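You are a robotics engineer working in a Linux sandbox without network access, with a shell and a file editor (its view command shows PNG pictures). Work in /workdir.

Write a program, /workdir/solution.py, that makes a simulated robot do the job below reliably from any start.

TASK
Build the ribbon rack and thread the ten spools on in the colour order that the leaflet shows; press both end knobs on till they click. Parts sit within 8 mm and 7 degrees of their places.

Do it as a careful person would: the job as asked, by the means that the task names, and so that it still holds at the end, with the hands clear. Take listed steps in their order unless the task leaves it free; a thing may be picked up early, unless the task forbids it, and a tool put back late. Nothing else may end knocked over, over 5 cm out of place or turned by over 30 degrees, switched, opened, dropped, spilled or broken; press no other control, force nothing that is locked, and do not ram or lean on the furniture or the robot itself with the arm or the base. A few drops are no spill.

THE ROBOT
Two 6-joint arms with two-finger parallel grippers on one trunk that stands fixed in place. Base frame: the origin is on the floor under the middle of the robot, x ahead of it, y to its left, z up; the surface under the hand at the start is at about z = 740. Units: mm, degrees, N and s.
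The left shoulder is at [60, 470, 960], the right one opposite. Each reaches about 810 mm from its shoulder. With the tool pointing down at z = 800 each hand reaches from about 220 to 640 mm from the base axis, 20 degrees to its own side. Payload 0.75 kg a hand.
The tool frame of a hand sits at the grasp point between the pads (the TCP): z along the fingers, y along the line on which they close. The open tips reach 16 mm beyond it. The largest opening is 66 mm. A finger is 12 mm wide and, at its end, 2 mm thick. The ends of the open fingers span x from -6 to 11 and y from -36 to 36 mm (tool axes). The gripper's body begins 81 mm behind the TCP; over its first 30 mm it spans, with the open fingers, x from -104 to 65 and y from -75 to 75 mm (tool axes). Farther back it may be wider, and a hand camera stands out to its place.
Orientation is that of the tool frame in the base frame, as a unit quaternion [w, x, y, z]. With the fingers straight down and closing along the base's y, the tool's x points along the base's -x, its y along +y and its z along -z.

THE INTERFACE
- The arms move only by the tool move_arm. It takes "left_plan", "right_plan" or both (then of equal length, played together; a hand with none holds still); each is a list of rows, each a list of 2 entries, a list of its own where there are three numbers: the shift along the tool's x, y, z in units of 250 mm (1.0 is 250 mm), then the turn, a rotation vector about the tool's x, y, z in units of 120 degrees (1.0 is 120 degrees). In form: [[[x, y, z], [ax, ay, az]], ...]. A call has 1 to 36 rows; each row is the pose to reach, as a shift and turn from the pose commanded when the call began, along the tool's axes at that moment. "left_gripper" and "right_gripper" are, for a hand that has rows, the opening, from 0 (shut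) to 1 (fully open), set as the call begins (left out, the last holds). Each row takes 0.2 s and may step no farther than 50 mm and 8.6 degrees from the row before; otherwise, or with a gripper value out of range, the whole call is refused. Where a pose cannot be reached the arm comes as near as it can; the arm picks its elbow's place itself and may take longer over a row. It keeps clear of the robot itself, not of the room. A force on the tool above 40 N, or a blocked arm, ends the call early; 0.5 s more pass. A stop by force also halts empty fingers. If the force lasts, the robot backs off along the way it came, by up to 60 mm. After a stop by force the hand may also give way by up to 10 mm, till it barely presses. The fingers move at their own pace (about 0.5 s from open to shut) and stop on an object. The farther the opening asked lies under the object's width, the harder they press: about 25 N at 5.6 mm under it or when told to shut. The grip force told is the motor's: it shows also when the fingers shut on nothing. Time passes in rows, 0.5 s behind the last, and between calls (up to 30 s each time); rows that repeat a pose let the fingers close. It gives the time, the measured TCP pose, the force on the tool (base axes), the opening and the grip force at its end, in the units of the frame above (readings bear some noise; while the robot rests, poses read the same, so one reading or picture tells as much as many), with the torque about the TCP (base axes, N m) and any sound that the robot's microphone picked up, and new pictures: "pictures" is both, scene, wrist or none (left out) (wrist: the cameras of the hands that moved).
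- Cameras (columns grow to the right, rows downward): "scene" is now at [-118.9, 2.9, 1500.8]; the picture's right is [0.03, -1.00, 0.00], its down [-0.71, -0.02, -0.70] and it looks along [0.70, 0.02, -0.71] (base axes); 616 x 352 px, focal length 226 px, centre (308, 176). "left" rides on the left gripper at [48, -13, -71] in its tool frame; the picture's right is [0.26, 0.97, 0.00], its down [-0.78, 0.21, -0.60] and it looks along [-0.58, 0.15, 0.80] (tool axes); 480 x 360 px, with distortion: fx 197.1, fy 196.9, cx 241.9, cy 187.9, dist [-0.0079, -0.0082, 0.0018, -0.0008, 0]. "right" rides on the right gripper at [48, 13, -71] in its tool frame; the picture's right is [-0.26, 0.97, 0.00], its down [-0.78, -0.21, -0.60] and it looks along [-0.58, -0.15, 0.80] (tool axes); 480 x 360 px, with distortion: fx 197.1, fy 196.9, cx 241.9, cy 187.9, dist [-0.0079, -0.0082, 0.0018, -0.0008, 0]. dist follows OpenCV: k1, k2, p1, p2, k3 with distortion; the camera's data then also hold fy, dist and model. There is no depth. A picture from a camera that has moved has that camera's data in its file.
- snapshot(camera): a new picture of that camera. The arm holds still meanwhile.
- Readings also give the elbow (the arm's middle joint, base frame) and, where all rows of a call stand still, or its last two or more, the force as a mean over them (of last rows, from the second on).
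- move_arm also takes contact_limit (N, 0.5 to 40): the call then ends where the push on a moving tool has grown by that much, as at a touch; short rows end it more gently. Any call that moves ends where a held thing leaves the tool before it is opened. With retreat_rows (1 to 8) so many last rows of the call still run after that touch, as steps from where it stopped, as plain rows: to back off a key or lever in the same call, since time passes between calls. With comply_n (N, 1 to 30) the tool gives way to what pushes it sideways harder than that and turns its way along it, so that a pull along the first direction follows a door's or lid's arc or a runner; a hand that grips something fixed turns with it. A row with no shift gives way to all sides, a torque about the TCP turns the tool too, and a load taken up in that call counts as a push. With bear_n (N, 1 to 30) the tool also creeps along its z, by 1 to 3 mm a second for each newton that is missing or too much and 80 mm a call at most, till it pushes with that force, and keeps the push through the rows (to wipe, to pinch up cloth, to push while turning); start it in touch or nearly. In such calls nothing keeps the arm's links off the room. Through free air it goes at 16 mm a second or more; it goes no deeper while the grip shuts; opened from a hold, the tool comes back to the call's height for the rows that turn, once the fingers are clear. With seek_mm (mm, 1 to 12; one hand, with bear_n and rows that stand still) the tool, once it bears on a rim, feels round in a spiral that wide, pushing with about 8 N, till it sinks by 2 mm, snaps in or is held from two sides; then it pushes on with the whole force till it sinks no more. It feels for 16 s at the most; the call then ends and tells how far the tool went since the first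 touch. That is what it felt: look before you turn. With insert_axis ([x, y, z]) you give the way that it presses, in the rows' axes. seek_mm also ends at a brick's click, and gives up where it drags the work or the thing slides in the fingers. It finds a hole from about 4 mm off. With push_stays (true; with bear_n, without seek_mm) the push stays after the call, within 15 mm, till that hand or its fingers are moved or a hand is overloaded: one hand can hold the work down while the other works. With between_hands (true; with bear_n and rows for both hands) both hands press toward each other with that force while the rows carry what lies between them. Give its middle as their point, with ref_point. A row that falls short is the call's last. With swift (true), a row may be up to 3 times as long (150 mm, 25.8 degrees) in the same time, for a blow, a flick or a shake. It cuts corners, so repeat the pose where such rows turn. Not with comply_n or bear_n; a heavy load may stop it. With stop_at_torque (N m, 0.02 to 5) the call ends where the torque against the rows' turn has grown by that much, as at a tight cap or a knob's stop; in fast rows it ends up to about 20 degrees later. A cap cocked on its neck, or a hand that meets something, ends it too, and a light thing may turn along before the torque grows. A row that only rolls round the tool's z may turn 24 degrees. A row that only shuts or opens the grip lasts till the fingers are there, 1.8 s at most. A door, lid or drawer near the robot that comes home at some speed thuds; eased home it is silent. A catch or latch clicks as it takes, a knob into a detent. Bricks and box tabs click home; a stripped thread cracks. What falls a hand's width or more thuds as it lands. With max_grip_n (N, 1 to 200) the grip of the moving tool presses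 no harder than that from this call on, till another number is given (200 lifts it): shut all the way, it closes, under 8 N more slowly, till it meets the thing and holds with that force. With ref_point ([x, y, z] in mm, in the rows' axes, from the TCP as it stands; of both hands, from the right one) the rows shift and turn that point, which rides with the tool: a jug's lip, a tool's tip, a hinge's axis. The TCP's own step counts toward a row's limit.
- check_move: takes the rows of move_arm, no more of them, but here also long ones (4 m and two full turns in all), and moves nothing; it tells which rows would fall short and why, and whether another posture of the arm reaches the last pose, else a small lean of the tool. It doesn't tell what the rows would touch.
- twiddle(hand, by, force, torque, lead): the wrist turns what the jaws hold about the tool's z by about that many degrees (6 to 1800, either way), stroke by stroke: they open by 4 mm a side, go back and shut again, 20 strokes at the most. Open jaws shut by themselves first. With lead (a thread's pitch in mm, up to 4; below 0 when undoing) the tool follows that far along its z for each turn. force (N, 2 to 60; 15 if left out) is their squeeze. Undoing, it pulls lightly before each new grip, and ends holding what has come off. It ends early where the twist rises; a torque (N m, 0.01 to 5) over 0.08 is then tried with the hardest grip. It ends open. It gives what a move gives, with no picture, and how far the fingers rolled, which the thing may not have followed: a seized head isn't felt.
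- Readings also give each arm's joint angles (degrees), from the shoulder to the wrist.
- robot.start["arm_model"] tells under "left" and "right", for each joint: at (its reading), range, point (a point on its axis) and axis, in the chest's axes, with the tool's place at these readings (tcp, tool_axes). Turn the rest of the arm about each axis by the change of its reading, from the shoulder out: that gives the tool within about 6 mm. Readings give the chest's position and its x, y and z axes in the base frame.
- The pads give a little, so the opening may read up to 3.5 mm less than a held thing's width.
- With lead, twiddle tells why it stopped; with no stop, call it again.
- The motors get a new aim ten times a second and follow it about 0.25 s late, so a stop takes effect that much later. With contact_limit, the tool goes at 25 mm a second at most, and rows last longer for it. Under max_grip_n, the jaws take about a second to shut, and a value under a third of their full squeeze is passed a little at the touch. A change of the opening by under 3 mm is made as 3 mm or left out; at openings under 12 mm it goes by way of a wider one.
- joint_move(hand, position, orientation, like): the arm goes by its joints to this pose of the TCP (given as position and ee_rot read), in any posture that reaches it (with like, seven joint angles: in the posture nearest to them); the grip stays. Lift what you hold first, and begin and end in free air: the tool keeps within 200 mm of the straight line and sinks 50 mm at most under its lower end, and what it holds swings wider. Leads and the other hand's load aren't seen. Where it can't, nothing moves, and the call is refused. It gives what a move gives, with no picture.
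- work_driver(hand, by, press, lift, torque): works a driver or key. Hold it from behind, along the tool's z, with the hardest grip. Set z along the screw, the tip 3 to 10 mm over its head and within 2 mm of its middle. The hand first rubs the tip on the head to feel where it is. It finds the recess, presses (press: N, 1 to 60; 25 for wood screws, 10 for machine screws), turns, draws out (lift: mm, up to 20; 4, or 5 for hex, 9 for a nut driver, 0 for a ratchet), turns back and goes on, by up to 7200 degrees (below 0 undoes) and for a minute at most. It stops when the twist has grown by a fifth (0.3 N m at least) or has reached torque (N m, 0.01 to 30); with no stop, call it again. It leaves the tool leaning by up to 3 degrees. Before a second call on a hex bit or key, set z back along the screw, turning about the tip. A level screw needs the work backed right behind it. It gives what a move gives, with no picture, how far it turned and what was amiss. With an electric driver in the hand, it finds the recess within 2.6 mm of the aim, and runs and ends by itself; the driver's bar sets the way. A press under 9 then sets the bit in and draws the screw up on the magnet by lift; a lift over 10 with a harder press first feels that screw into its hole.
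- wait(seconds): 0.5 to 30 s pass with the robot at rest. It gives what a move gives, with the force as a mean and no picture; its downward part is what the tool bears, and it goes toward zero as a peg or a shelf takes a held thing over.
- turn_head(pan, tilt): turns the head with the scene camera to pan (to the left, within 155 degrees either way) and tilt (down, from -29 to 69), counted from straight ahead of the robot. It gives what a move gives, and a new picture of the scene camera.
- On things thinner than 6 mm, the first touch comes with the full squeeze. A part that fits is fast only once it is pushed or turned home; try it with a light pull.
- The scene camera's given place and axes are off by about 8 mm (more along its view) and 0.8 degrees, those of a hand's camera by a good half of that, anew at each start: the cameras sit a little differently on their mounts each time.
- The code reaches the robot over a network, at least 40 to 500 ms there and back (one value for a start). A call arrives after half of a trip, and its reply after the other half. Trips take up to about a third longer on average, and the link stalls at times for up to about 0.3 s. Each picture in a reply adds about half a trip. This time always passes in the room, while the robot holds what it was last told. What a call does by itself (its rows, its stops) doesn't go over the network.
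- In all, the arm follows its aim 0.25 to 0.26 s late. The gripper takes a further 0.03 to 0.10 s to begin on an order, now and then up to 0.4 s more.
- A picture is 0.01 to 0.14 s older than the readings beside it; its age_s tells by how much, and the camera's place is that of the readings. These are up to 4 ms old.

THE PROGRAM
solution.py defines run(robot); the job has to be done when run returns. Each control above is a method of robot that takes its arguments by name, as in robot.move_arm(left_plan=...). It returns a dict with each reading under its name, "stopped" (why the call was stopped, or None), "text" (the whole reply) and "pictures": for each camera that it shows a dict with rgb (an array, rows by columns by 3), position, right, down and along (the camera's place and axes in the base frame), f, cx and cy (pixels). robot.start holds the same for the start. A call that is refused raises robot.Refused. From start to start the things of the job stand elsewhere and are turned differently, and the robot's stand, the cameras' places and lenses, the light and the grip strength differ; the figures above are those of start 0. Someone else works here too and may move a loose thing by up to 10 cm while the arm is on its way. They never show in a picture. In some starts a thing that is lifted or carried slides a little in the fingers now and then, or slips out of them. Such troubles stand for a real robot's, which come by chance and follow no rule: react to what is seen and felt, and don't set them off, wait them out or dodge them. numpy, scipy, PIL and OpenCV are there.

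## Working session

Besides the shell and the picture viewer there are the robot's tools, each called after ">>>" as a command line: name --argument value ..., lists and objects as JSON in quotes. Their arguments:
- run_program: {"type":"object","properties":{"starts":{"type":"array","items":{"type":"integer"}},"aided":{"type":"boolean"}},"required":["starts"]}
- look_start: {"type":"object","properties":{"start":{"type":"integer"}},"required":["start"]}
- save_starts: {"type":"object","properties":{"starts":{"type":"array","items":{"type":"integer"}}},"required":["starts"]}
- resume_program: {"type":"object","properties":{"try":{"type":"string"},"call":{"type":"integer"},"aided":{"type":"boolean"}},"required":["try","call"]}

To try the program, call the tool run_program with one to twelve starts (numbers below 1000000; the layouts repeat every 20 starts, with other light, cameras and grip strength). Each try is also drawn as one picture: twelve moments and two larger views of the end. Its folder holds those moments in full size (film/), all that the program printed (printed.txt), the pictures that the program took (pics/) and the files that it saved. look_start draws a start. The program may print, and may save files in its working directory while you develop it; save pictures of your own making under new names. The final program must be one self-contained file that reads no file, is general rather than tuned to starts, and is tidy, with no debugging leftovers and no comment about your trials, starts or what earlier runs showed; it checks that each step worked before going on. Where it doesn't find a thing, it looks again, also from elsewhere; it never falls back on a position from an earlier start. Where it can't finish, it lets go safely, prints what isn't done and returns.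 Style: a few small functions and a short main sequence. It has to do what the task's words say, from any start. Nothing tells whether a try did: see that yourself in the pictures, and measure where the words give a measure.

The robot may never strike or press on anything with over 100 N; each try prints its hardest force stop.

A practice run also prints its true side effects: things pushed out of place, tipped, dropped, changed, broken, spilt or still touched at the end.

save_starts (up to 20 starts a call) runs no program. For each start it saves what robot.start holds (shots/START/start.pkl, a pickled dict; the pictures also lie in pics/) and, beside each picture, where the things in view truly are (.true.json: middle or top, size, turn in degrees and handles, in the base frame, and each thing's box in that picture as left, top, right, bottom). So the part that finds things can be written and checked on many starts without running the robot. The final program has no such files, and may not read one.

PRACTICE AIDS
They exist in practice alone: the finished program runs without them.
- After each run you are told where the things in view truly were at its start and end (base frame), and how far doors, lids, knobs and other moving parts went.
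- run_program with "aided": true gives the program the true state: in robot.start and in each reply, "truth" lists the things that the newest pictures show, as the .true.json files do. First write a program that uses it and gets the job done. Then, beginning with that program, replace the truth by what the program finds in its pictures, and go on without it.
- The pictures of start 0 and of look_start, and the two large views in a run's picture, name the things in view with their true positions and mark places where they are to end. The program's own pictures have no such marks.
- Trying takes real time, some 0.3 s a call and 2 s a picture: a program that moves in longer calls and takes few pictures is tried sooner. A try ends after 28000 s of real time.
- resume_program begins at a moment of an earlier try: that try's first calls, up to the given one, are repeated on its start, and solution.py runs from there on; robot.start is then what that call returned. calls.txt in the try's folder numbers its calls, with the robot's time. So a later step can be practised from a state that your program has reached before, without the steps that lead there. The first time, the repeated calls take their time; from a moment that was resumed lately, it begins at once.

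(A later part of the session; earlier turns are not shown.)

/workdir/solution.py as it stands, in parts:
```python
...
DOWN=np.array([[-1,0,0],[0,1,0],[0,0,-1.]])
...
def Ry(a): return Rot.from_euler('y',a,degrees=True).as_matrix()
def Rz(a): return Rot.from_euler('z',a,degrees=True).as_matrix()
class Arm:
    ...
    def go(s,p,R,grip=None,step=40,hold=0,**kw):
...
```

>>> run_program --starts '[0]'

```text
start 0: the program ran to its end; ended at 14 s after 9 calls; force stops 0; side effects: none; picture: runs/003_start0/film.png
truly, at the start (base frame, mm): white upright middle [480.0, 251.0, 797.0], turned -90.0 degrees; headed rod middle [342.0, 104.0, 767.0], turned 0.0 degrees; blue ribbon spool middle [471.0, -105.0, 772.0], turned 0.0 degrees; purple ribbon spool middle [388.0, -161.0, 772.0], turned 0.0 degrees; pink ribbon spool middle [554.0, -105.0, 772.0], turned 0.0 degrees; grey ribbon spool middle [388.0, -49.0, 772.0], turned 0.0 degrees; black ribbon spool middle [305.0, -105.0, 772.0], turned 0.0 degrees; headed rod middle [286.0, 104.0, 767.0], turned 0.0 degrees; red ribbon spool middle [554.0, -161.0, 772.0], turned 0.0 degrees; orange ribbon spool middle [305.0, -49.0, 772.0], turned 0.0 degrees; yellow ribbon spool middle [471.0, -161.0, 772.0], turned 0.0 degrees; green ribbon spool middle [305.0, -161.0, 772.0], turned 0.0 degrees; teal ribbon spool middle [388.0, -105.0, 772.0], turned 0.0 degrees; white tie bar middle [400.0, 340.0, 765.0], turned 35.0 degrees; brown end knob middle [325.0, 330.0, 761.0], turned 0.0 degrees; brown end knob middle [325.0, 267.0, 761.0], turned 0.0 degrees
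truly, at the end (base frame, mm): white upright middle [480.0, 251.0, 797.0], turned -90.0 degrees; headed rod middle [342.0, 104.0, 767.0], turned 0.0 degrees; blue ribbon spool middle [471.0, -105.0, 772.0], turned 0.0 degrees; purple ribbon spool middle [388.0, -161.0, 772.0], turned 0.0 degrees; pink ribbon spool middle [554.0, -105.0, 772.0], turned 0.0 degrees; grey ribbon spool middle [388.0, -49.0, 772.0], turned 0.0 degrees; black ribbon spool middle [305.0, -105.0, 772.0], turned 0.0 degrees; headed rod middle [286.0, 104.0, 767.0], turned 0.0 degrees; red ribbon spool middle [554.0, -161.0, 772.0], turned 0.0 degrees; orange ribbon spool middle [305.0, -49.0, 772.0], turned 0.0 degrees; yellow ribbon spool middle [471.0, -161.0, 772.0], turned 0.0 degrees; green ribbon spool middle [305.0, -161.0, 772.0], turned 0.0 degrees; teal ribbon spool middle [388.0, -105.0, 772.0], turned 0.0 degrees; white tie bar middle [400.0, 340.0, 765.0], turned 35.0 degrees; brown end knob middle [325.0, 330.0, 761.0], turned 0.0 degrees; brown end knob middle [325.0, 267.0, 761.0], turned 0.0 degrees
/workdir/runs/003_start0 ['.link', 'solution.py', 'printed.txt', 'pics'] True 3.13.15 (main, Aug  5 2026, 12:25:43) [GCC 15.3.0]
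right cmd [ 300. -300. 1050.] err [-0.3  0.8 -0.4] [ 0.5  0.1 -0.2] F [4.7, 4.4, 2.5] None 1.9
left cmd [ 400.  110. 1000.] err [1.8 2.4 2.5] [-0.5  0.3  0.5] F [-0.7, 2.3, 2.8] None 3.5
time: 3.5
left_position: [401.8, 112.4, 1002.5]
left_ee_rot: [0.256, -0.005, 0.967, -0.003]
left_contact_force: [-0.7, 2.3, 2.8]
left_wrist_torque: [0.08, 0.07, -0.04]
left_opening: 66.1
left_finger_force: 0.0
left_joint angles: [55.7, 15.5, 0.0, 85.4, -26.9, 64.0, 65.0]
left_elbow: [138.0, 356.1, 1232.8]
right_position: [298.8, -299.7, 1049.8]
right_ee_rot: [-0.001, 0.0, 1.0, 0.004]
right_contact_force: [5.0, 4.9, 1.8]
right_wrist_torque: [-0.11, 0.04, -0.15]
right_opening: 66.1
right_finger_force: 0.1
right_joint angles: [35.2, -12.5, 0.0, 105.6, 0.5, 86.7, 35.1]
right_elbow: [54.0, -474.2, 1266.0]
left joints allow a turn about the tool's z of: [240.0, -110.0]
chest position: [-0.0, 0.1, 959.8]
chest axes: [[1.0, 0.0, 0.0], [0.0, 1.0, 0.0], [0.0, 0.0, 1.0]]
head pan, tilt: [1.9, 45.5]
left cmd [540. 190. 960.] err [-2.2  1.4 -0.2] [-0.3  0.8  0.1] F [-7.5, 5.9, -0.2] None 5.7
left cmd [540. 190. 880.] err [1.7 0.5 6.1] [-0.5 -0.   0.3] F [0.4, 0.0, 2.8] None 7.0
left cmd [540. 110. 960.] err [-1.6  2.7 -1.7] [0.1 0.3 0.4] F [-9.1, 9.6, -1.6] None 8.6
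left cmd [540. 110. 880.] err [0.7 0.3 4.2] [-0.2  0.1  0.3] F [1.4, -1.1, 2.7] None 10.0
left cmd [540.  30. 960.] err [ 0.2  1.1 -0.7] [0.2 0.3 0.4] F [-11.7, 13.9, -2.9] None 11.7
left cmd [540.  30. 880.] err [ 1.1 -0.4  3.9] [-0.1  0.2  0.3] F [1.8, -1.1, 2.2] None 13.1
taken dict_keys(['stopped', 'text', 'taken', 'pictures'])
```

```bash
cd /workdir; ls -a runs/003_start0 runs/003_start0/pics; cat runs/003_start0/calls.txt; cat > tile.py <<'EOF'
import cv2,sys,numpy as np
# usage: tile.py out scale cols [-r] files...
out=sys.argv[1]; sc=float(sys.argv[2]); cols=int(sys.argv[3]); fs=sys.argv[4:]
rot=False
if fs[0]=='-r': rot=True; fs=fs[1:]
ims=[]
for f in fs:
    im=cv2.imread(f)
    if rot: im=cv2.rotate(im,cv2.ROTATE_180)
    im=cv2.resize(im,None,fx=sc,fy=sc,interpolation=cv2.INTER_CUBIC if sc>1 else cv2.INTER_AREA)
    cv2.putText(im,f.split('/')[-1][:-4],(3,14),0,0.5,(0,255,255),1)
    ims.append(im)
h=max(i.shape[0] for i in ims); w=max(i.shape[1] for i in ims)
rows=(len(ims)+cols-1)//cols
o=np.zeros((rows*h,cols*w,3),np.uint8)
for k,im in enumerate(ims):
    o[k//cols*h:k//cols*h+im.shape[0],k%cols*w:k%cols*w+im.shape[1]]=im
cv2.imwrite(out,o)
EOF
python3 tile.py view/a.png 1.3 3 -r $(ls runs/003_start0/pics/*left.png | tail -7 | head -6)
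```

```text
runs/003_start0:
.
..
calls.txt
film
film.png
pics
printed.txt
solution.py

runs/003_start0/pics:
.
..
000_left.json
000_left.png
000_right.json
000_right.png
000_scene.json
000_scene.png
002_left.json
002_left.png
002_scene.json
002_scene.png
003_left.json
003_left.png
004_left.json
004_left.png
005_left.json
005_left.png
007_left.json
007_left.png
008_left.json
008_left.png
009_left.json
009_left.png
010_left.json
010_left.png
1 1.9 s move_arm
2 3.5 s move_arm
3 5.7 s move_arm
4 7.0 s move_arm
5 8.6 s move_arm
6 10.0 s move_arm
7 11.7 s move_arm
8 13.1 s move_arm
9 13.6 s snapshot
```

View /workdir/view/a.png

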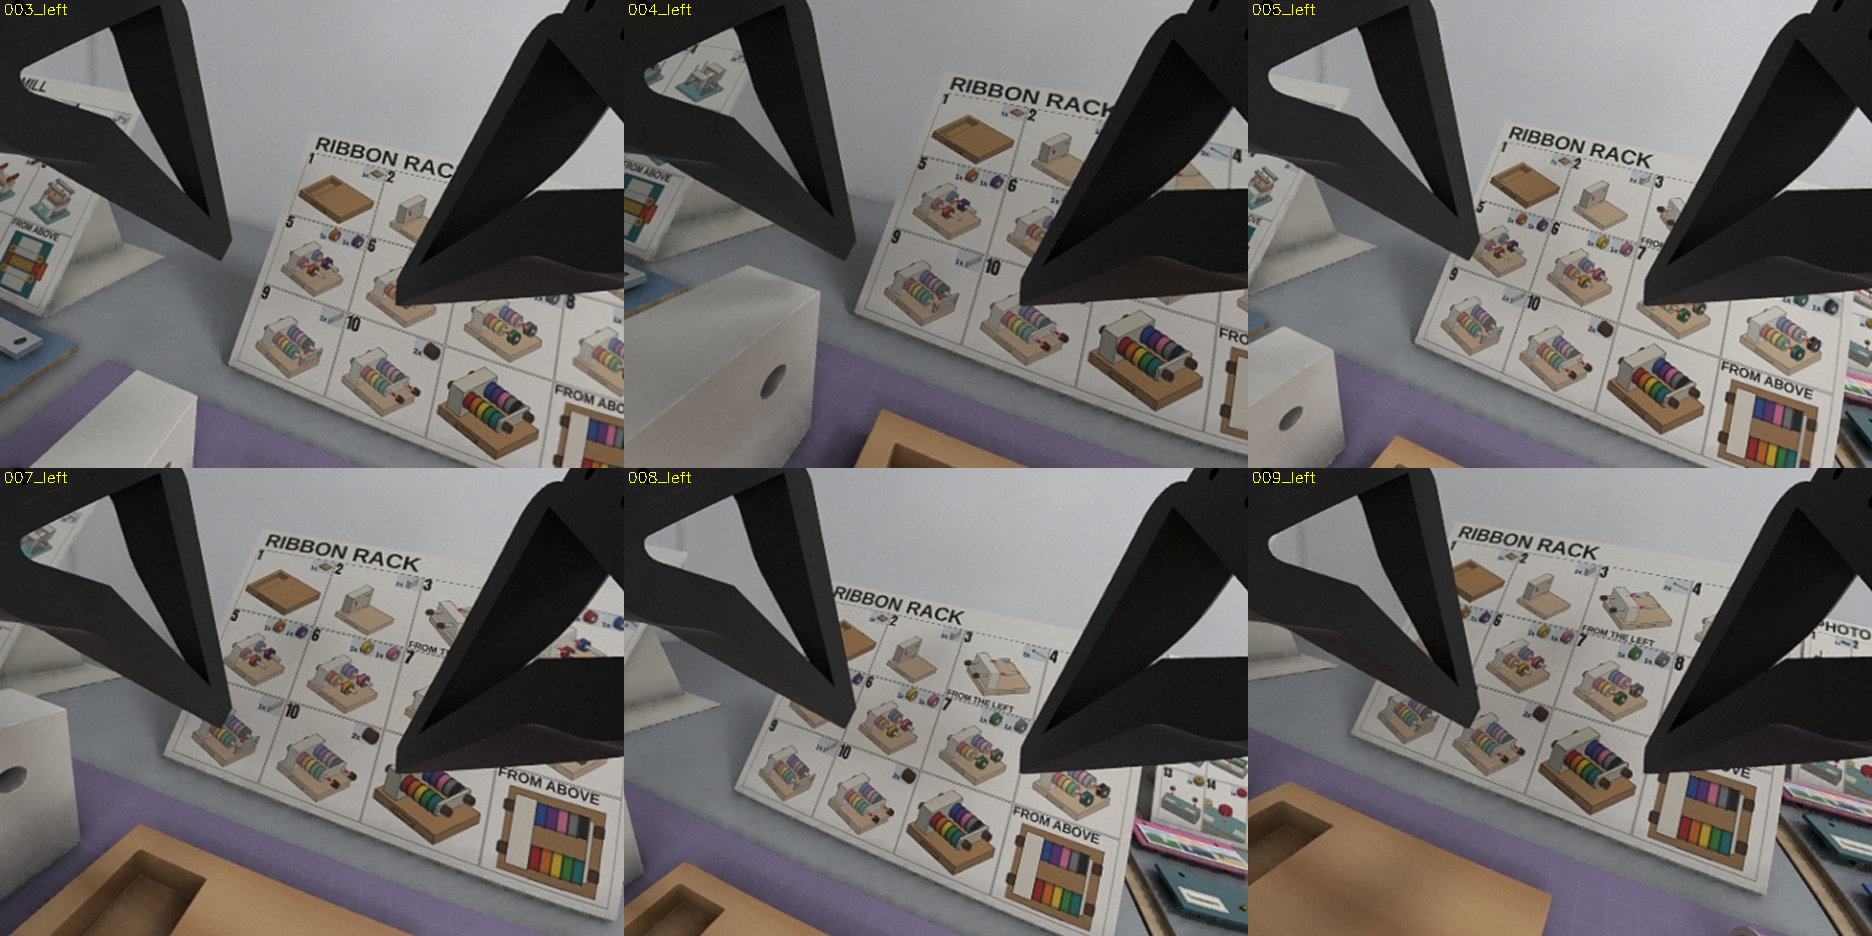

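View /workdir/runs/003_start0/film.png

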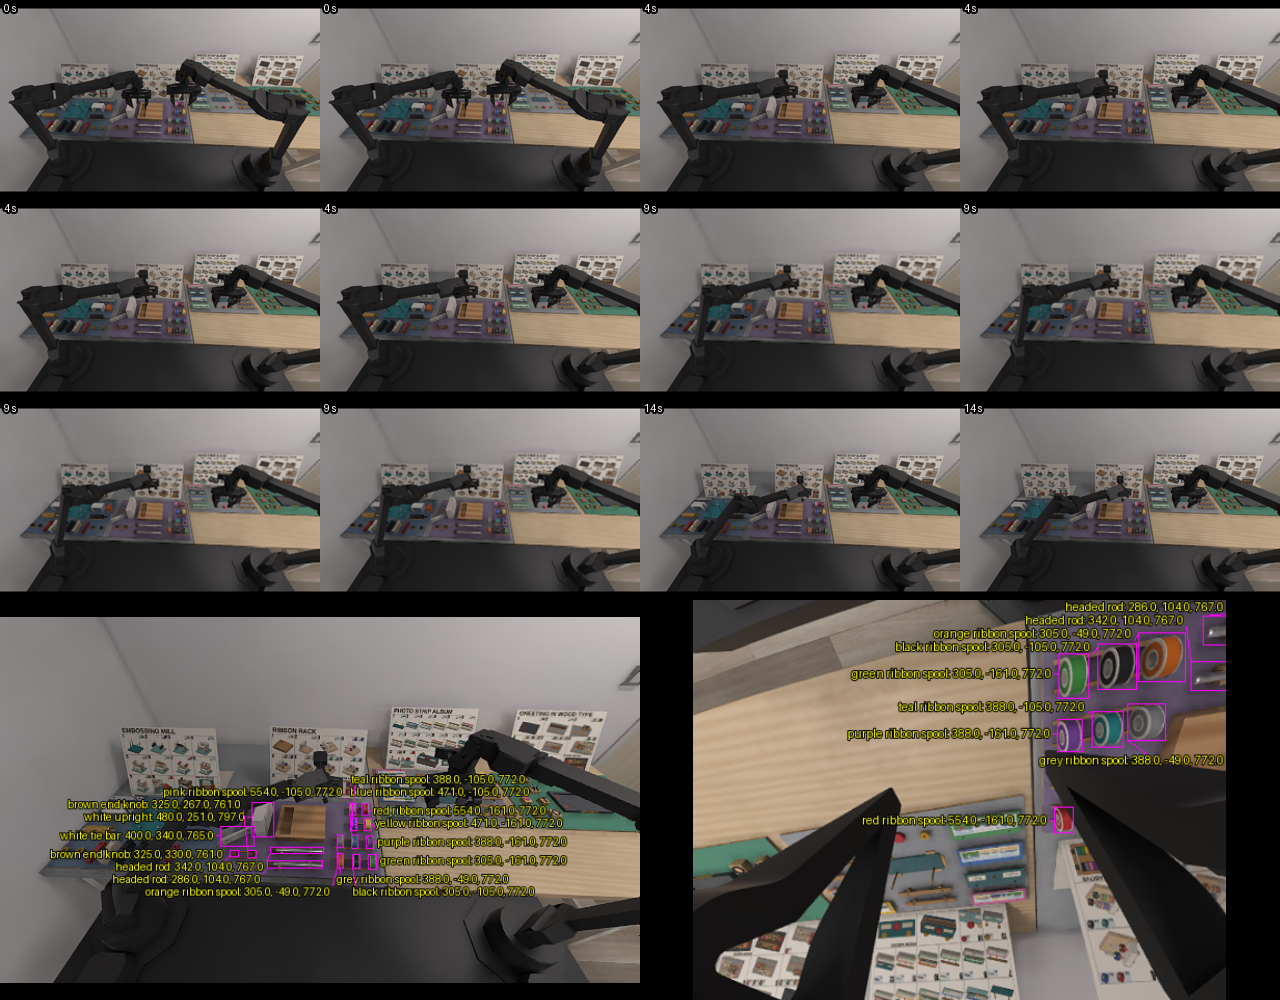

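```bash
cd /workdir; ls runs/003_start0/film; python3 -c "
import cv2,glob
for f in sorted(glob.glob('runs/003_start0/film/*'))[:20]: print(f, cv2.imread(f).shape)"
```

```text
00_0s.png
01_0s.png
02_4s.png
03_4s.png
04_4s.png
05_4s.png
06_9s.png
07_9s.png
08_9s.png
09_9s.png
10_14s.png
11_14s.png
runs/003_start0/film/00_0s.png (400, 640, 3)
runs/003_start0/film/01_0s.png (400, 640, 3)
runs/003_start0/film/02_4s.png (400, 640, 3)
runs/003_start0/film/03_4s.png (400, 640, 3)
runs/003_start0/film/04_4s.png (400, 640, 3)
runs/003_start0/film/05_4s.png (400, 640, 3)
runs/003_start0/film/06_9s.png (400, 640, 3)
runs/003_start0/film/07_9s.png (400, 640, 3)
runs/003_start0/film/08_9s.png (400, 640, 3)
runs/003_start0/film/09_9s.png (400, 640, 3)
runs/003_start0/film/10_14s.png (400, 640, 3)
runs/003_start0/film/11_14s.png (400, 640, 3)
```

```bash
cd /workdir; python3 - <<'EOF'
s=open('solution.py').read()
s=s[:s.index('def run')]
open('base0.py','w').write(s)
s+='''
def look(A,cam,target,up=None,**kw):
    # place the hand so that its camera sits at cam and looks at target
    sg=-1 if A.side=='left' else 1
    C=np.array([[-sg*0.26,0.97,0],[-0.78,-sg*0.21,-0.6],[-0.58,-sg*0.15,0.8]]).T
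    U,_,V=np.linalg.svd(C); C=U@V
    z=np.array(target,float)-cam; z/=np.linalg.norm(z)
    d=np.array(up if up is not None else [1,0,0.3]); d=d-z*(d@z); d/=np.linalg.norm(d)
    Rc=np.array([np.cross(d,z),d,z]).T
    R=Rc@C.T
    p=np.array(cam)-R@np.array([48,sg*13,-71])
    return A.go(p,R,pictures='wrist',hold=2,**kw)
def run(robot):
    L=Arm(robot,'left'); Rr=Arm(robot,'right')
    Rr.go([300,-300,1050],DOWN)
    L.go([400,110,1000],Ry(-30)@DOWN)
    for y in (170,100,30):
        L.go([610,y,880],Ry(-25)@DOWN,pictures='wrist')
        L.go([630,y,900],Ry(-45)@DOWN,pictures='wrist')
    L.go([450,110,950],DOWN,pictures='wrist')
    for p,R in [([450,120,850],DOWN),([480,160,830],DOWN),([480,160,830],Ry(25)@DOWN),([480,110,830],Rz(60)@DOWN),([480,110,900],DOWN),([480,250,900],Ry(25)@DOWN),([325,300,900],DOWN),([325,300,800],DOWN),([325,300,800],Rz(-80)@DOWN),([320,200,820],Rz(-80)@DOWN),([320,100,820],Rz(-80)@DOWN),([320,100,820],DOWN),([320,300,950],DOWN)]:
        L.go(p,R,pictures='wrist',hold=2)
    for p,R in [([388,-105,950],DOWN),([388,-105,830],DOWN),([388,-105,830],Rz(80)@DOWN),([388,-20,830],Rz(80)@DOWN),([325,230,830],Rz(80)@DOWN),([450,130,830],Rz(80)@DOWN),([450,0,950],Rz(40)@DOWN)]:
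        if p[1]>200: L.go([300,500,1050],DOWN)
        Rr.go(p,R,pictures='wrist',hold=2)
'''
open('solution.py','w').write(s)
EOF
```

```text
(no output)
```

>>> run_program --starts '[0]'

```text
start 0: the program ran to its end; ended at 67 s after 30 calls; force stops 0; side effects: none; picture: runs/004_start0/film.png
truly, at the start (base frame, mm): white upright middle [480.0, 251.0, 797.0], turned -90.0 degrees; headed rod middle [342.0, 104.0, 767.0], turned 0.0 degrees; blue ribbon spool middle [471.0, -105.0, 772.0], turned 0.0 degrees; purple ribbon spool middle [388.0, -161.0, 772.0], turned 0.0 degrees; pink ribbon spool middle [554.0, -105.0, 772.0], turned 0.0 degrees; grey ribbon spool middle [388.0, -49.0, 772.0], turned 0.0 degrees; black ribbon spool middle [305.0, -105.0, 772.0], turned 0.0 degrees; headed rod middle [286.0, 104.0, 767.0], turned 0.0 degrees; red ribbon spool middle [554.0, -161.0, 772.0], turned 0.0 degrees; orange ribbon spool middle [305.0, -49.0, 772.0], turned 0.0 degrees; yellow ribbon spool middle [471.0, -161.0, 772.0], turned 0.0 degrees; green ribbon spool middle [305.0, -161.0, 772.0], turned 0.0 degrees; teal ribbon spool middle [388.0, -105.0, 772.0], turned 0.0 degrees; white tie bar middle [400.0, 340.0, 765.0], turned 35.0 degrees; brown end knob middle [325.0, 330.0, 761.0], turned 0.0 degrees; brown end knob middle [325.0, 267.0, 761.0], turned 0.0 degrees
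truly, at the end (base frame, mm): white upright middle [468.0, 209.0, 790.0], turned -89.0 degrees; headed rod middle [336.0, 104.0, 767.0], turned -179.0 degrees; blue ribbon spool middle [469.0, -108.0, 773.0], turned 1.0 degrees; purple ribbon spool middle [387.0, -166.0, 773.0], turned 1.0 degrees; pink ribbon spool middle [552.0, -106.0, 773.0], turned 1.0 degrees; grey ribbon spool middle [385.0, -54.0, 773.0], turned 1.0 degrees; black ribbon spool middle [303.0, -111.0, 773.0], turned 1.0 degrees; headed rod middle [280.0, 99.0, 767.0], turned 1.0 degrees; red ribbon spool middle [553.0, -162.0, 773.0], turned 1.0 degrees; orange ribbon spool middle [302.0, -55.0, 773.0], turned 1.0 degrees; yellow ribbon spool middle [470.0, -164.0, 773.0], turned 1.0 degrees; green ribbon spool middle [304.0, -167.0, 773.0], turned 1.0 degrees; teal ribbon spool middle [386.0, -110.0, 773.0], turned 1.0 degrees; white tie bar middle [407.0, 349.0, 756.0], turned -89.0 degrees; brown end knob middle [316.0, 325.0, 761.0], turned 1.0 degrees; brown end knob middle [358.0, 231.0, 761.0], turned -108.0 degrees
 -2.5] None 10.6
left cmd [610.  30. 880.] err [10.9 39.3  9.5] [ -0.2 -10.4   0.1] F [-4.2, 4.5, 1.1] None 12.2
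left cmd [630.  30. 900.] err [ 6.7 41.9 -5. ] [ 0.9 -9.3 -0. ] F [15.2, -13.7, -3.0] None 13.8
left cmd [450. 110. 950.] err [  1.2  36.7 -29.1] [  0.3 -10.6  -0.5] F [7.9, -8.6, -1.3] None 16.0
left cmd [450. 120. 850.] err [ 16.8  35.2 -12.5] [ -0.6 -11.3  -0.2] F [-0.2, -1.7, 3.6] None 18.0
left cmd [480. 160. 830.] err [19.4 36.  -7.7] [ -0.6 -11.3  -0.2] F [-1.2, 0.6, 2.5] None 19.8
left cmd [480. 160. 830.] err [16.3 30.3 -8.9] [ -0.8 -10.9  -1.1] F [-14.2, 4.6, 3.2] None 21.9
left cmd [480. 110. 830.] err [ 21.6  41.5 -23.9] [ 0.3 -9.9 -0.3] F [11.1, -7.2, -3.6] None 25.1
left cmd [480. 110. 900.] err [  6.8  43.5 -27.1] [ 0.7 -9.6 -0.1] F [0.9, 0.5, -5.1] None 28.1
left cmd [480. 250. 900.] err [  8.2  40.1 -15.2] [ -0.4 -10.6  -0. ] F [-11.1, 4.1, 0.1] None 30.3
left cmd [325. 300. 900.] err [ 13.5  38.7 -45.1] [ -0.6 -10.6  -0.2] F [5.4, -1.6, -1.4] None 32.7
left cmd [325. 300. 800.] err [ 28.7  36.7 -34.1] [ -0.6 -10.8  -0.1] F [-15.8, 4.2, 29.8] None 34.6
left cmd [325. 300. 800.] err [ 49.9  17.  -26.3] [ -3.7 -15.2   0.4] F [7.3, -11.1, 9.7] None 38.2
left cmd [320. 200. 820.] err [ 27.4  40.5 -40.7] [ -0.3 -11.3  -0.5] F [-4.5, 4.7, 4.3] None 40.2
left cmd [320. 100. 820.] err [ 27.3  42.2 -43. ] [ -0.2 -11.3  -0.4] F [-3.5, 6.8, 2.7] None 42.2
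left cmd [320. 100. 820.] err [ 21.5  36.9 -41.1] [  2.8 -11.6 -24.2] F [-1.1, 1.7, 0.7] stopped in row 12 (left hand): the arm was blocked (hand on something outside); the commanded pose is now the measured one 45.4
left cmd [320. 300. 950.] err [ 74.   18.7 -32.7] [  2.7 -10.5 -24.5] F [2.2, -2.3, -3.7] None 48.0
right cmd [ 388. -105.  950.] err [-1.5 -4.4  0.3] [0.3 0.2 0.1] F [-7.7, -9.4, -3.3] None 50.6
right cmd [ 388. -105.  830.] err [ 1.8 -0.5  5.2] [ 0.8 -0.3  0.1] F [2.2, 0.8, 2.2] None 52.6
right cmd [ 388. -105.  830.] err [-0.1 -0.7  1.6] [ 0.4  0.  -0.7] F [-2.2, -2.5, 2.3] None 56.1
right cmd [388. -20. 830.] err [-0.5 -2.6  1.5] [0.1 0.1 0. ] F [-8.1, -12.8, 0.5] None 58.1
left cmd [ 300.  500. 1050.] err [134.6   6.8 -19.4] [  2.  -11.3 -24.3] F [-7.2, -1.0, -3.1] None 60.3
right cmd [325. 230. 830.] err [  44.1 -184.2   12.7] [ 0.4 -0.3  0.3] F [-9.3, -13.2, 7.6] None 61.7
right cmd [450. 130. 830.] err [  51.1 -182.4   24.8] [ 2.  -1.8 -0.6] F [-3.1, -3.4, 10.8] None 64.1
right cmd [450.   0. 950.] err [  46.  -185.5  -10.4] [0.  0.9 0.4] F [13.3, 8.0, 0.0] None 66.5
```

```bash
cd /workdir; head -9 runs/004_start0/printed.txt; ls runs/004_start0/pics/*.png | tr '\n' ' '; python3 tile.py view/a.png 1.3 3 -r $(ls runs/004_start0/pics/*left.png | head -7 | tail -6)
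```

```text
right cmd [ 300. -300. 1050.] err [-0.3  0.8 -0.4] [ 0.5  0.1 -0.2] F [4.7, 4.4, 2.5] None 1.9
left cmd [ 400.  110. 1000.] err [1.8 2.4 2.5] [-0.5  0.3  0.5] F [-0.7, 2.3, 2.8] None 3.5
left cmd [610. 170. 880.] err [-0.7  0.5  0.1] [0.  0.6 0.4] F [-13.0, 8.6, 0.9] None 5.7
left cmd [630. 170. 900.] err [  0.4   2.5 -14.9] [0.3 1.8 0.7] F [13.5, -7.2, -2.5] None 7.3
left cmd [610. 100. 880.] err [ 1.1  2.4 -0.5] [-0.1  0.2  0.4] F [-12.7, 10.5, 0.9] None 9.0
left cmd [630. 100. 900.] err [ -0.4   2.4 -19.4] [0.9 2.1 0.5] F [15.8, -12.3, -2.5] None 10.6
left cmd [610.  30. 880.] err [10.9 39.3  9.5] [ -0.2 -10.4   0.1] F [-4.2, 4.5, 1.1] None 12.2
left cmd [630.  30. 900.] err [ 6.7 41.9 -5. ] [ 0.9 -9.3 -0. ] F [15.2, -13.7, -3.0] None 13.8
left cmd [450. 110. 950.] err [  1.2  36.7 -29.1] [  0.3 -10.6  -0.5] F [7.9, -8.6, -1.3] None 16.0
runs/004_start0/pics/000_left.png runs/004_start0/pics/000_right.png runs/004_start0/pics/000_scene.png runs/004_start0/pics/003_left.png runs/004_start0/pics/005_left.png runs/004_start0/pics/006_left.png runs/004_start0/pics/007_left.png runs/004_start0/pics/008_left.png runs/004_start0/pics/010_left.png runs/004_start0/pics/011_left.png runs/004_start0/pics/012_left.png runs/004_start0/pics/014_left.png runs/004_start0/pics/015_left.png runs/004_start0/pics/016_left.png runs/004_start0/pics/018_left.png runs/004_start0/pics/019_left.png runs/004_start0/pics/021_left.png runs/004_start0/pics/022_left.png runs/004_start0/pics/023_left.png runs/004_start0/pics/025_left.png runs/004_start0/pics/026_left.png runs/004_start0/pics/027_left.png runs/004_start0/pics/029_left.png runs/004_start0/pics/030_right.png runs/004_start0/pics/032_right.png runs/004_start0/pics/033_right.png runs/004_start0/pics/035_right.png runs/004_start0/pics/037_right.png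 runs/004_start0/pics/039_right.png runs/004_start0/pics/040_right.png 
```

View /workdir/view/a.png

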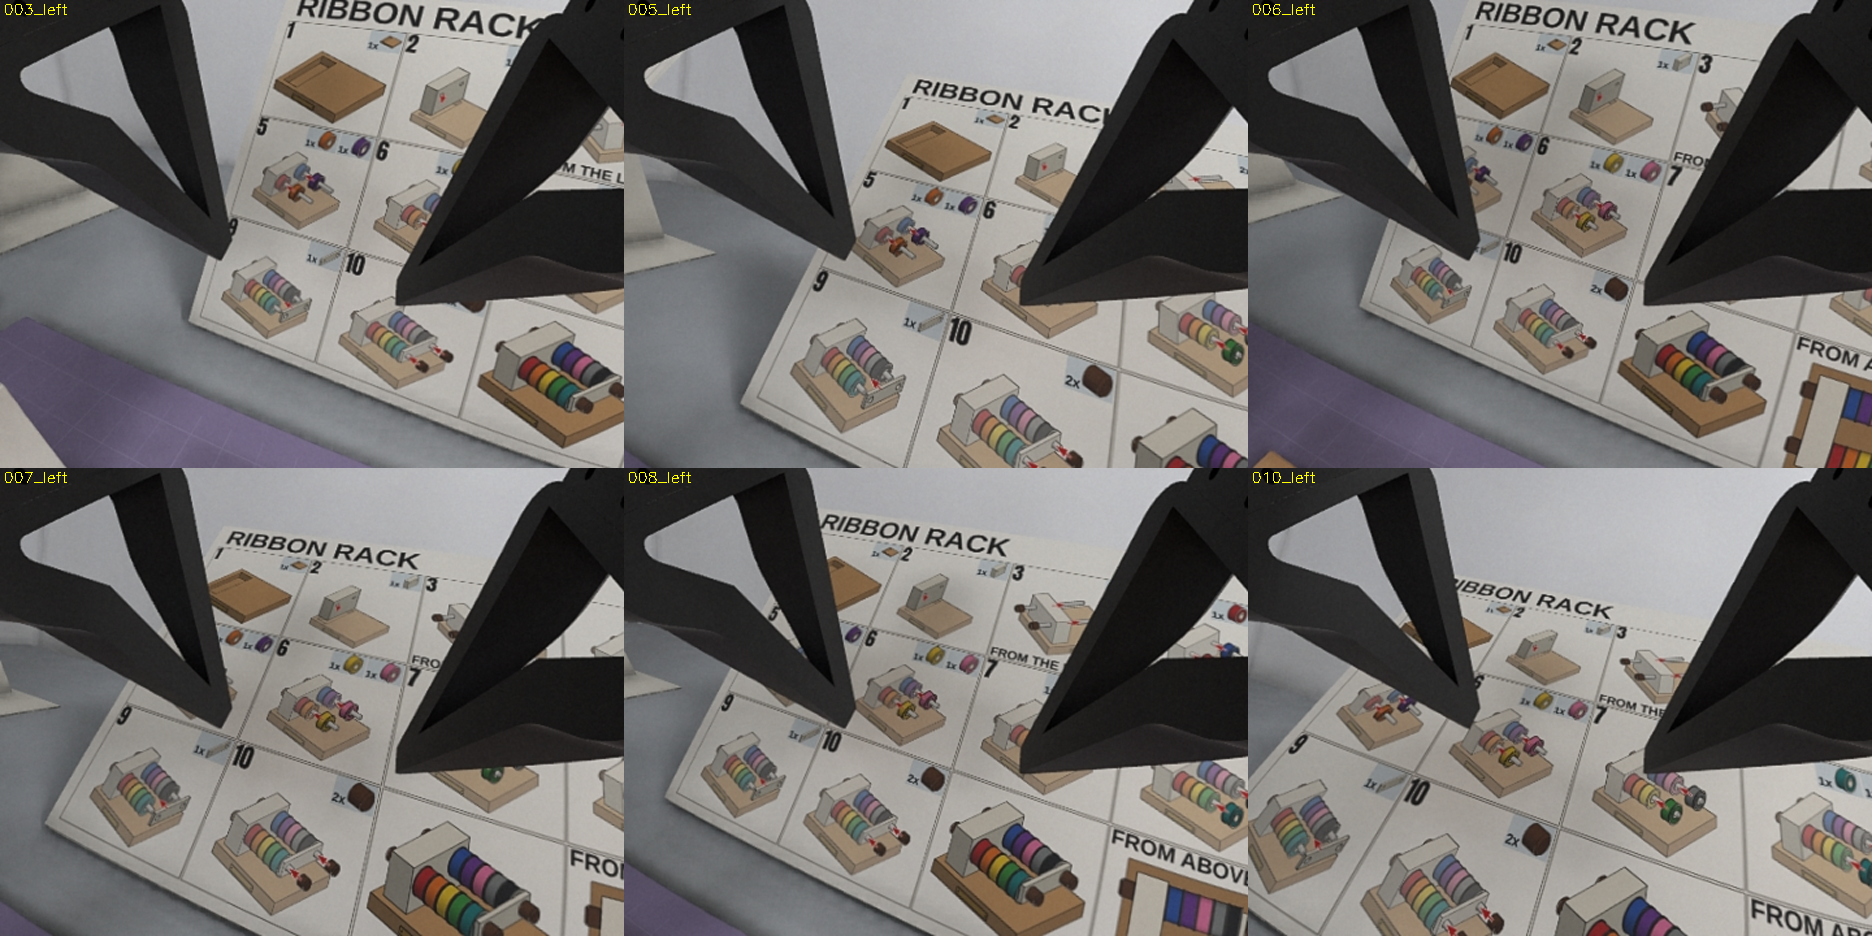

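```bash
cd /workdir; cat > dev.py <<'EOF'
import numpy as np, cv2, os, sys, pickle, re
from scipy.spatial.transform import Rotation as Rot
np.set_printoptions(suppress=True,precision=2,linewidth=200)
def quat_R(q): return Rot.from_quat([q[1],q[2],q[3],q[0]]).as_matrix()
DOWN=np.array([[-1,0,0],[0,1,0],[0,0,-1.]])
def Rx(a): return Rot.from_euler('x',a,degrees=True).as_matrix()
def Ry(a): return Rot.from_euler('y',a,degrees=True).as_matrix()
def Rz(a): return Rot.from_euler('z',a,degrees=True).as_matrix()
STD=re.compile(r'^(time|left_|right_|chest|head pan|left joints allow|right joints allow)')
LOG=[]
def notes(r): return ' | '.join(l for l in r['text'].split('\n') if not STD.match(l))
def dump(): pickle.dump(LOG,open('log.pkl','wb'))
class Arm:
    def __init__(s,robot,side):
        s.robot=robot; s.side=side
        s.p=np.array(robot.start[side+'_position'],float); s.R=quat_R(robot.start[side+'_ee_rot'])
    def go(s,p,R,grip=None,step=40,hold=0,quiet=False,**kw):
        p=np.array(p,float)
        d=s.R.T@(p-s.p); rv=Rot.from_matrix(s.R.T@R).as_rotvec(degrees=True)
        n=int(max(1,np.ceil(np.linalg.norm(d)/step),np.ceil(np.linalg.norm(rv)/8)))
        rows=[[list(d*k/n/250),list(rv*k/n/120)] for k in range(1,n+1)]
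        rows+= [rows[-1]]*hold
        a={s.side+'_plan':rows}
        if grip is not None: a[s.side+'_gripper']=grip
        r=s.robot.move_arm(**a,**kw)
        s.p=p; s.R=R
        e=Rot.from_matrix(quat_R(r[s.side+'_ee_rot'])@R.T).as_rotvec(degrees=True)
        if not quiet or notes(r): print(s.side,'cmd',p.round(1),'err',(np.array(r[s.side+'_position'])-p).round(1),e.round(1),'F',r[s.side+'_contact_force'], r['time'],notes(r))
        LOG.append(dict(side=s.side,p=p,R=R,r=r))
        if 'commanded pose is now' in r['text']:
            s.p=np.array(r[s.side+'_position'],float); s.R=quat_R(r[s.side+'_ee_rot'])
        return r
EOF
cat > solution.py <<'EOF'
import sys; sys.path.insert(0,'/workdir')
from dev import *
def run(robot):
    L=Arm(robot,'left'); Rr=Arm(robot,'right')
    Rr.go([300,-300,1050],DOWN)
    L.go([450,110,950],DOWN,pictures='wrist')
    for p,R in [([450,120,850],DOWN),([480,150,830],DOWN),([480,150,830],Ry(25)@DOWN),([480,110,850],Rz(-60)@DOWN),([480,110,900],DOWN),([480,250,900],Ry(25)@DOWN),([325,300,900],DOWN),([315,300,810],DOWN),([315,300,810],Rz(-80)@DOWN),([310,200,820],Rz(-80)@DOWN),([310,100,820],Rz(-80)@DOWN),([310,100,880],Rz(-80)@DOWN),([310,100,880],DOWN),([310,100,820],DOWN),([320,300,950],DOWN)]:
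        L.go(p,R,pictures='wrist',hold=2)
    L.go([300,500,1050],DOWN)
    for p,R in [([388,-105,950],DOWN),([388,-105,830],DOWN),([388,-105,830],Rz(80)@DOWN),([388,-20,830],Rz(80)@DOWN),([450,100,850],Rz(80)@DOWN),([450,0,950],Rz(40)@DOWN),([480,-20,850],Rx(50)@Rz(90)@DOWN),([480,-20,850],Rx(80)@Rz(90)@DOWN)]:
        Rr.go(p,R,pictures='wrist',hold=2)
    Rr.go([450,0,1000],Rz(40)@DOWN)
    r=Rr.go([450,300,1000],Rz(40)@DOWN); print(r['text'])
    r=Rr.go([450,0,1000],Rz(40)@DOWN); print(r['text'])
    r=robot.check_move(right_plan=[[[0,0,-2],[0,0,0]]]); print(r)
    dump()
EOF
```

```text
(no output)
```

>>> run_program --starts '[0]'

```text
start 0: the program ran to its end; ended at 69 s after 30 calls; force stops 0; side effects: none; picture: runs/005_start0/film.png
truly, at the start (base frame, mm): white upright middle [480.0, 251.0, 797.0], turned -90.0 degrees; headed rod middle [342.0, 104.0, 767.0], turned 0.0 degrees; blue ribbon spool middle [471.0, -105.0, 772.0], turned 0.0 degrees; purple ribbon spool middle [388.0, -161.0, 772.0], turned 0.0 degrees; pink ribbon spool middle [554.0, -105.0, 772.0], turned 0.0 degrees; grey ribbon spool middle [388.0, -49.0, 772.0], turned 0.0 degrees; black ribbon spool middle [305.0, -105.0, 772.0], turned 0.0 degrees; headed rod middle [286.0, 104.0, 767.0], turned 0.0 degrees; red ribbon spool middle [554.0, -161.0, 772.0], turned 0.0 degrees; orange ribbon spool middle [305.0, -49.0, 772.0], turned 0.0 degrees; yellow ribbon spool middle [471.0, -161.0, 772.0], turned 0.0 degrees; green ribbon spool middle [305.0, -161.0, 772.0], turned 0.0 degrees; teal ribbon spool middle [388.0, -105.0, 772.0], turned 0.0 degrees; white tie bar middle [400.0, 340.0, 765.0], turned 35.0 degrees; brown end knob middle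 [325.0, 330.0, 761.0], turned 0.0 degrees; brown end knob middle [325.0, 267.0, 761.0], turned 0.0 degrees
truly, at the end (base frame, mm): white upright middle [480.0, 251.0, 797.0], turned -90.0 degrees; headed rod middle [342.0, 104.0, 767.0], turned 0.0 degrees; blue ribbon spool middle [471.0, -105.0, 772.0], turned 0.0 degrees; purple ribbon spool middle [388.0, -161.0, 772.0], turned 0.0 degrees; pink ribbon spool middle [554.0, -105.0, 772.0], turned 0.0 degrees; grey ribbon spool middle [388.0, -49.0, 772.0], turned 0.0 degrees; black ribbon spool middle [305.0, -105.0, 772.0], turned 0.0 degrees; headed rod middle [286.0, 104.0, 767.0], turned 0.0 degrees; red ribbon spool middle [554.0, -161.0, 772.0], turned 0.0 degrees; orange ribbon spool middle [305.0, -49.0, 772.0], turned 0.0 degrees; yellow ribbon spool middle [471.0, -161.0, 772.0], turned 0.0 degrees; green ribbon spool middle [305.0, -161.0, 772.0], turned 0.0 degrees; teal ribbon spool middle [388.0, -105.0, 772.0], turned 0.0 degrees; white tie bar middle [400.0, 340.0, 765.0], turned 35.0 degrees; brown end knob middle [325.0, 330.0, 761.0], turned 0.0 degrees; brown end knob middle [325.0, 267.0, 761.0], turned 0.0 degrees
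.2 -13.9] [0.3 0.1 0.1] F [-9.2, -11.0, -3.5] 64.2 
right cmd [ 450.  300. 1000.] err [ -44.3 -330.3  -14.5] [-0.2  0.2  0.3] F [-7.8, -10.4, -3.3] 65.5 right hand out of reach, approached as far as the arm can: row 2 (row 2: the arm is stretched; short by 21.0 mm and 0.0 degrees)
time: 65.5
left_position: [297.5, 497.4, 1046.9]
left_ee_rot: [-0.003, -0.003, 1.0, -0.01]
left_contact_force: [1.4, 0.0, -1.3]
left_wrist_torque: [0.0, -0.05, 0.11]
left_opening: 66.1
left_finger_force: 0.0
left_joint angles: [-7.4, -22.2, 0.0, 114.8, 1.1, 88.0, -7.3]
left_elbow: [2.0, 462.0, 1259.8]
right_position: [405.7, -30.3, 985.5]
right_ee_rot: [-0.002, -0.345, 0.939, -0.001]
right_contact_force: [-7.8, -10.4, -3.3]
right_wrist_torque: [0.07, 0.03, 0.1]
right_opening: 66.1
right_finger_force: 0.0
right_joint angles: [51.8, 52.7, 0.0, 19.7, 0.1, 108.0, 11.5]
right_elbow: [229.9, -254.0, 1095.1]
right hand out of reach, approached as far as the arm can: row 2 (row 2: the arm is stretched; short by 21.0 mm and 0.0 degrees)
right joints allow a turn about the tool's z of: [160.0, -180.0]
chest position: [-0.0, 0.1, 959.8]
chest axes: [[1.0, 0.0, 0.0], [0.0, 1.0, 0.0], [0.0, 0.0, 1.0]]
head pan, tilt: [1.9, 45.5]
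right cmd [ 450.    0. 1000.] err [ -42.1 -327.3  -18.2] [ 0.4  0.5 -0.3] F [8.2, 3.5, 1.2] 68.1 
time: 68.1
left_position: [297.6, 497.4, 1047.0]
left_ee_rot: [-0.003, -0.003, 1.0, -0.01]
left_contact_force: [2.3, -0.5, -0.7]
left_wrist_torque: [0.06, 0.01, 0.04]
left_opening: 66.1
left_finger_force: 0.0
left_joint angles: [-7.4, -22.3, 0.0, 114.8, 1.1, 88.0, -7.3]
left_elbow: [2.0, 462.0, 1259.8]
right_position: [407.9, -327.3, 981.8]
right_ee_rot: [-0.003, -0.34, 0.941, 0.005]
right_contact_force: [8.2, 3.5, 1.2]
right_wrist_torque: [-0.07, 0.09, -0.1]
right_opening: 66.1
right_finger_force: 0.1
right_joint angles: [22.0, 5.1, 0.0, 98.8, 0.6, 76.4, -17.9]
right_elbow: [139.9, -437.9, 1254.1]
right joints allow a turn about the tool's z of: [190.0, -150.0]
chest position: [-0.0, 0.1, 959.8]
chest axes: [[1.0, 0.0, 0.0], [0.0, 1.0, 0.0], [0.0, 0.0, 1.0]]
head pan, tilt: [1.9, 45.5]
{'stopped': None, 'text': 'right hand would fall short: row 1 (row 1: joint 5 at its end (1 is at the shoulder); short by 271.0 mm and 0.0 degrees; no clear posture reaches the last pose from here)', 'right hand would fall short': 'row 1 (row 1: joint 5 at its end (1 is at the shoulder); short by 271.0 mm and 0.0 degrees; no clear posture reaches the last pose from here)', 'pictures': {}}
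```

```bash
cd /workdir; head -28 runs/005_start0/printed.txt | cut -c1-260; python3 tile.py view/a.png 1.3 3 -r $(ls runs/005_start0/pics/*left.png | head -10 | tail -9);  python3 tile.py view/b.png 1.3 3 -r $(ls runs/005_start0/pics/*left.png | tail -7 | head -3) $(ls runs/005_start0/pics/*right.png | tail -7 | head -6)
```

```text
right cmd [ 300. -300. 1050.] err [-0.3  0.8 -0.4] [ 0.5  0.1 -0.2] F [4.7, 4.4, 2.5] 1.9 
left cmd [450. 110. 950.] err [-0.8  1.1 -0.5] [0.3 0.3 0.5] F [-10.9, 9.7, -2.0] 3.5 
left cmd [450. 120. 850.] err [ 2.1 -3.4  5.3] [-0.2 -0.1  0.1] F [0.9, -1.1, 3.7] 5.5 
left cmd [480. 150. 830.] err [ 1.2 -1.3  3.6] [-0.2  0.   0.3] F [-1.9, 0.6, 2.0] 7.3 
left cmd [480. 150. 830.] err [-0.6 -2.3  0.4] [-0.2 -0.  -0.2] F [-15.8, 9.9, 1.9] 9.4 
left cmd [480. 110. 850.] err [  0.2   2.1 -12. ] [0.7 1.3 0.9] F [13.1, -11.2, -1.9] 12.6 
left cmd [480. 110. 900.] err [ -0.8   2.8 -15.8] [1.1 1.4 0.1] F [3.2, -1.4, -4.1] 15.6 
left cmd [480. 250. 900.] err [ 2.1 -1.1 -1.9] [-0.5 -0.2  0.5] F [1.2, -1.2, 1.5] 17.8 
left cmd [325. 300. 900.] err [ 1.4  0.6 -1.5] [-0.3  0.7 -0.1] F [7.6, -3.7, -1.4] 20.2 
left cmd [315. 300. 810.] err [ 1.8 -1.6  6.6] [-0.9 -0.5  0.1] F [1.4, 0.8, 2.7] 22.1 
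left cmd [315. 300. 810.] err [ 0.7 -2.2  2.9] [-0.7 -0.1  0.6] F [-0.9, 1.1, 1.2] 25.7 
left cmd [310. 200. 820.] err [-0.5  2.4  1.3] [-0.3 -0.2 -0. ] F [-4.5, 5.8, 1.6] 27.7 
left cmd [310. 100. 820.] err [1.5 2.7 0.3] [-0.1 -0.2 -0. ] F [-4.8, 7.4, 1.7] 29.6 
left cmd [310. 100. 880.] err [  1.    3.4 -10.8] [ 1.   0.7 -0. ] F [1.4, -1.0, -4.4] 31.4 
left cmd [310. 100. 880.] err [ 1.4  1.7 -6.8] [ 0.7  0.3 -0.3] F [3.8, -5.1, -3.8] 35.0 
left cmd [310. 100. 820.] err [ 3.1 -1.4  4.8] [-0.6 -0.5 -0.2] F [1.0, -0.4, 3.4] 36.8 
left cmd [320. 300. 950.] err [-0.2 -3.2 -1.9] [-0.3  0.3  0.2] F [5.6, -5.7, 0.4] 39.4 
left cmd [ 300.  500. 1050.] err [-3.3 -3.4 -6.9] [-1.1  1.   0.3] F [0.4, -0.9, -4.5] 41.5 
right cmd [ 388. -105.  950.] err [-0.7 -1.2 -0.8] [0.1 0.3 0.1] F [-7.4, -9.1, -1.7] 44.0 
right cmd [ 388. -105.  830.] err [1.8 2.5 3.5] [ 0.8 -0.3  0. ] F [1.9, 0.2, 2.9] 45.9 
right cmd [ 388. -105.  830.] err [0.3 1.3 1.1] [ 0.4  0.2 -0.6] F [1.9, 2.9, 1.6] 49.5 
right cmd [388. -20. 830.] err [-0.9 -2.3 -0.5] [0.1 0.2 0.2] F [-8.6, -12.9, 0.5] 51.5 
right cmd [450. 100. 850.] err [-43.1 -84.3 -14.7] [-0.2  0.4  0.2] F [-8.9, -13.1, 0.2] 53.1 right hand out of reach, approached as far as the arm can: row 2 (row 2: the arm is stretched; short by 27.0 mm and 0.0 degrees)
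right cmd [450.   0. 950.] err [-44.  -80.9 -22.9] [-0.5  0.8  0.6] F [11.6, 11.4, 0.3] 55.5 
right cmd [480. -20. 850.] err [-45.4 -80.4 -11.5] [0.5 0.3 0.2] F [-1.7, -1.6, 2.8] 58.6 
right cmd [480. -20. 850.] err [-46.6 -79.  -11.9] [0.3 0.3 0.6] F [-4.4, -1.7, 4.5] 60.8 
right cmd [ 450.    0. 1000.] err [-42.3 -86.2 -13.9] [0.3 0.1 0.1] F [-9.2, -11.0, -3.5] 64.2 
right cmd [ 450.  300. 1000.] err [ -44.3 -330.3  -14.5] [-0.2  0.2  0.3] F [-7.8, -10.4, -3.3] 65.5 right hand out of reach, approached as far as the arm can: row 2 (row 2: the arm is stretched; short by 21.0 mm and 0.0 degrees)
```

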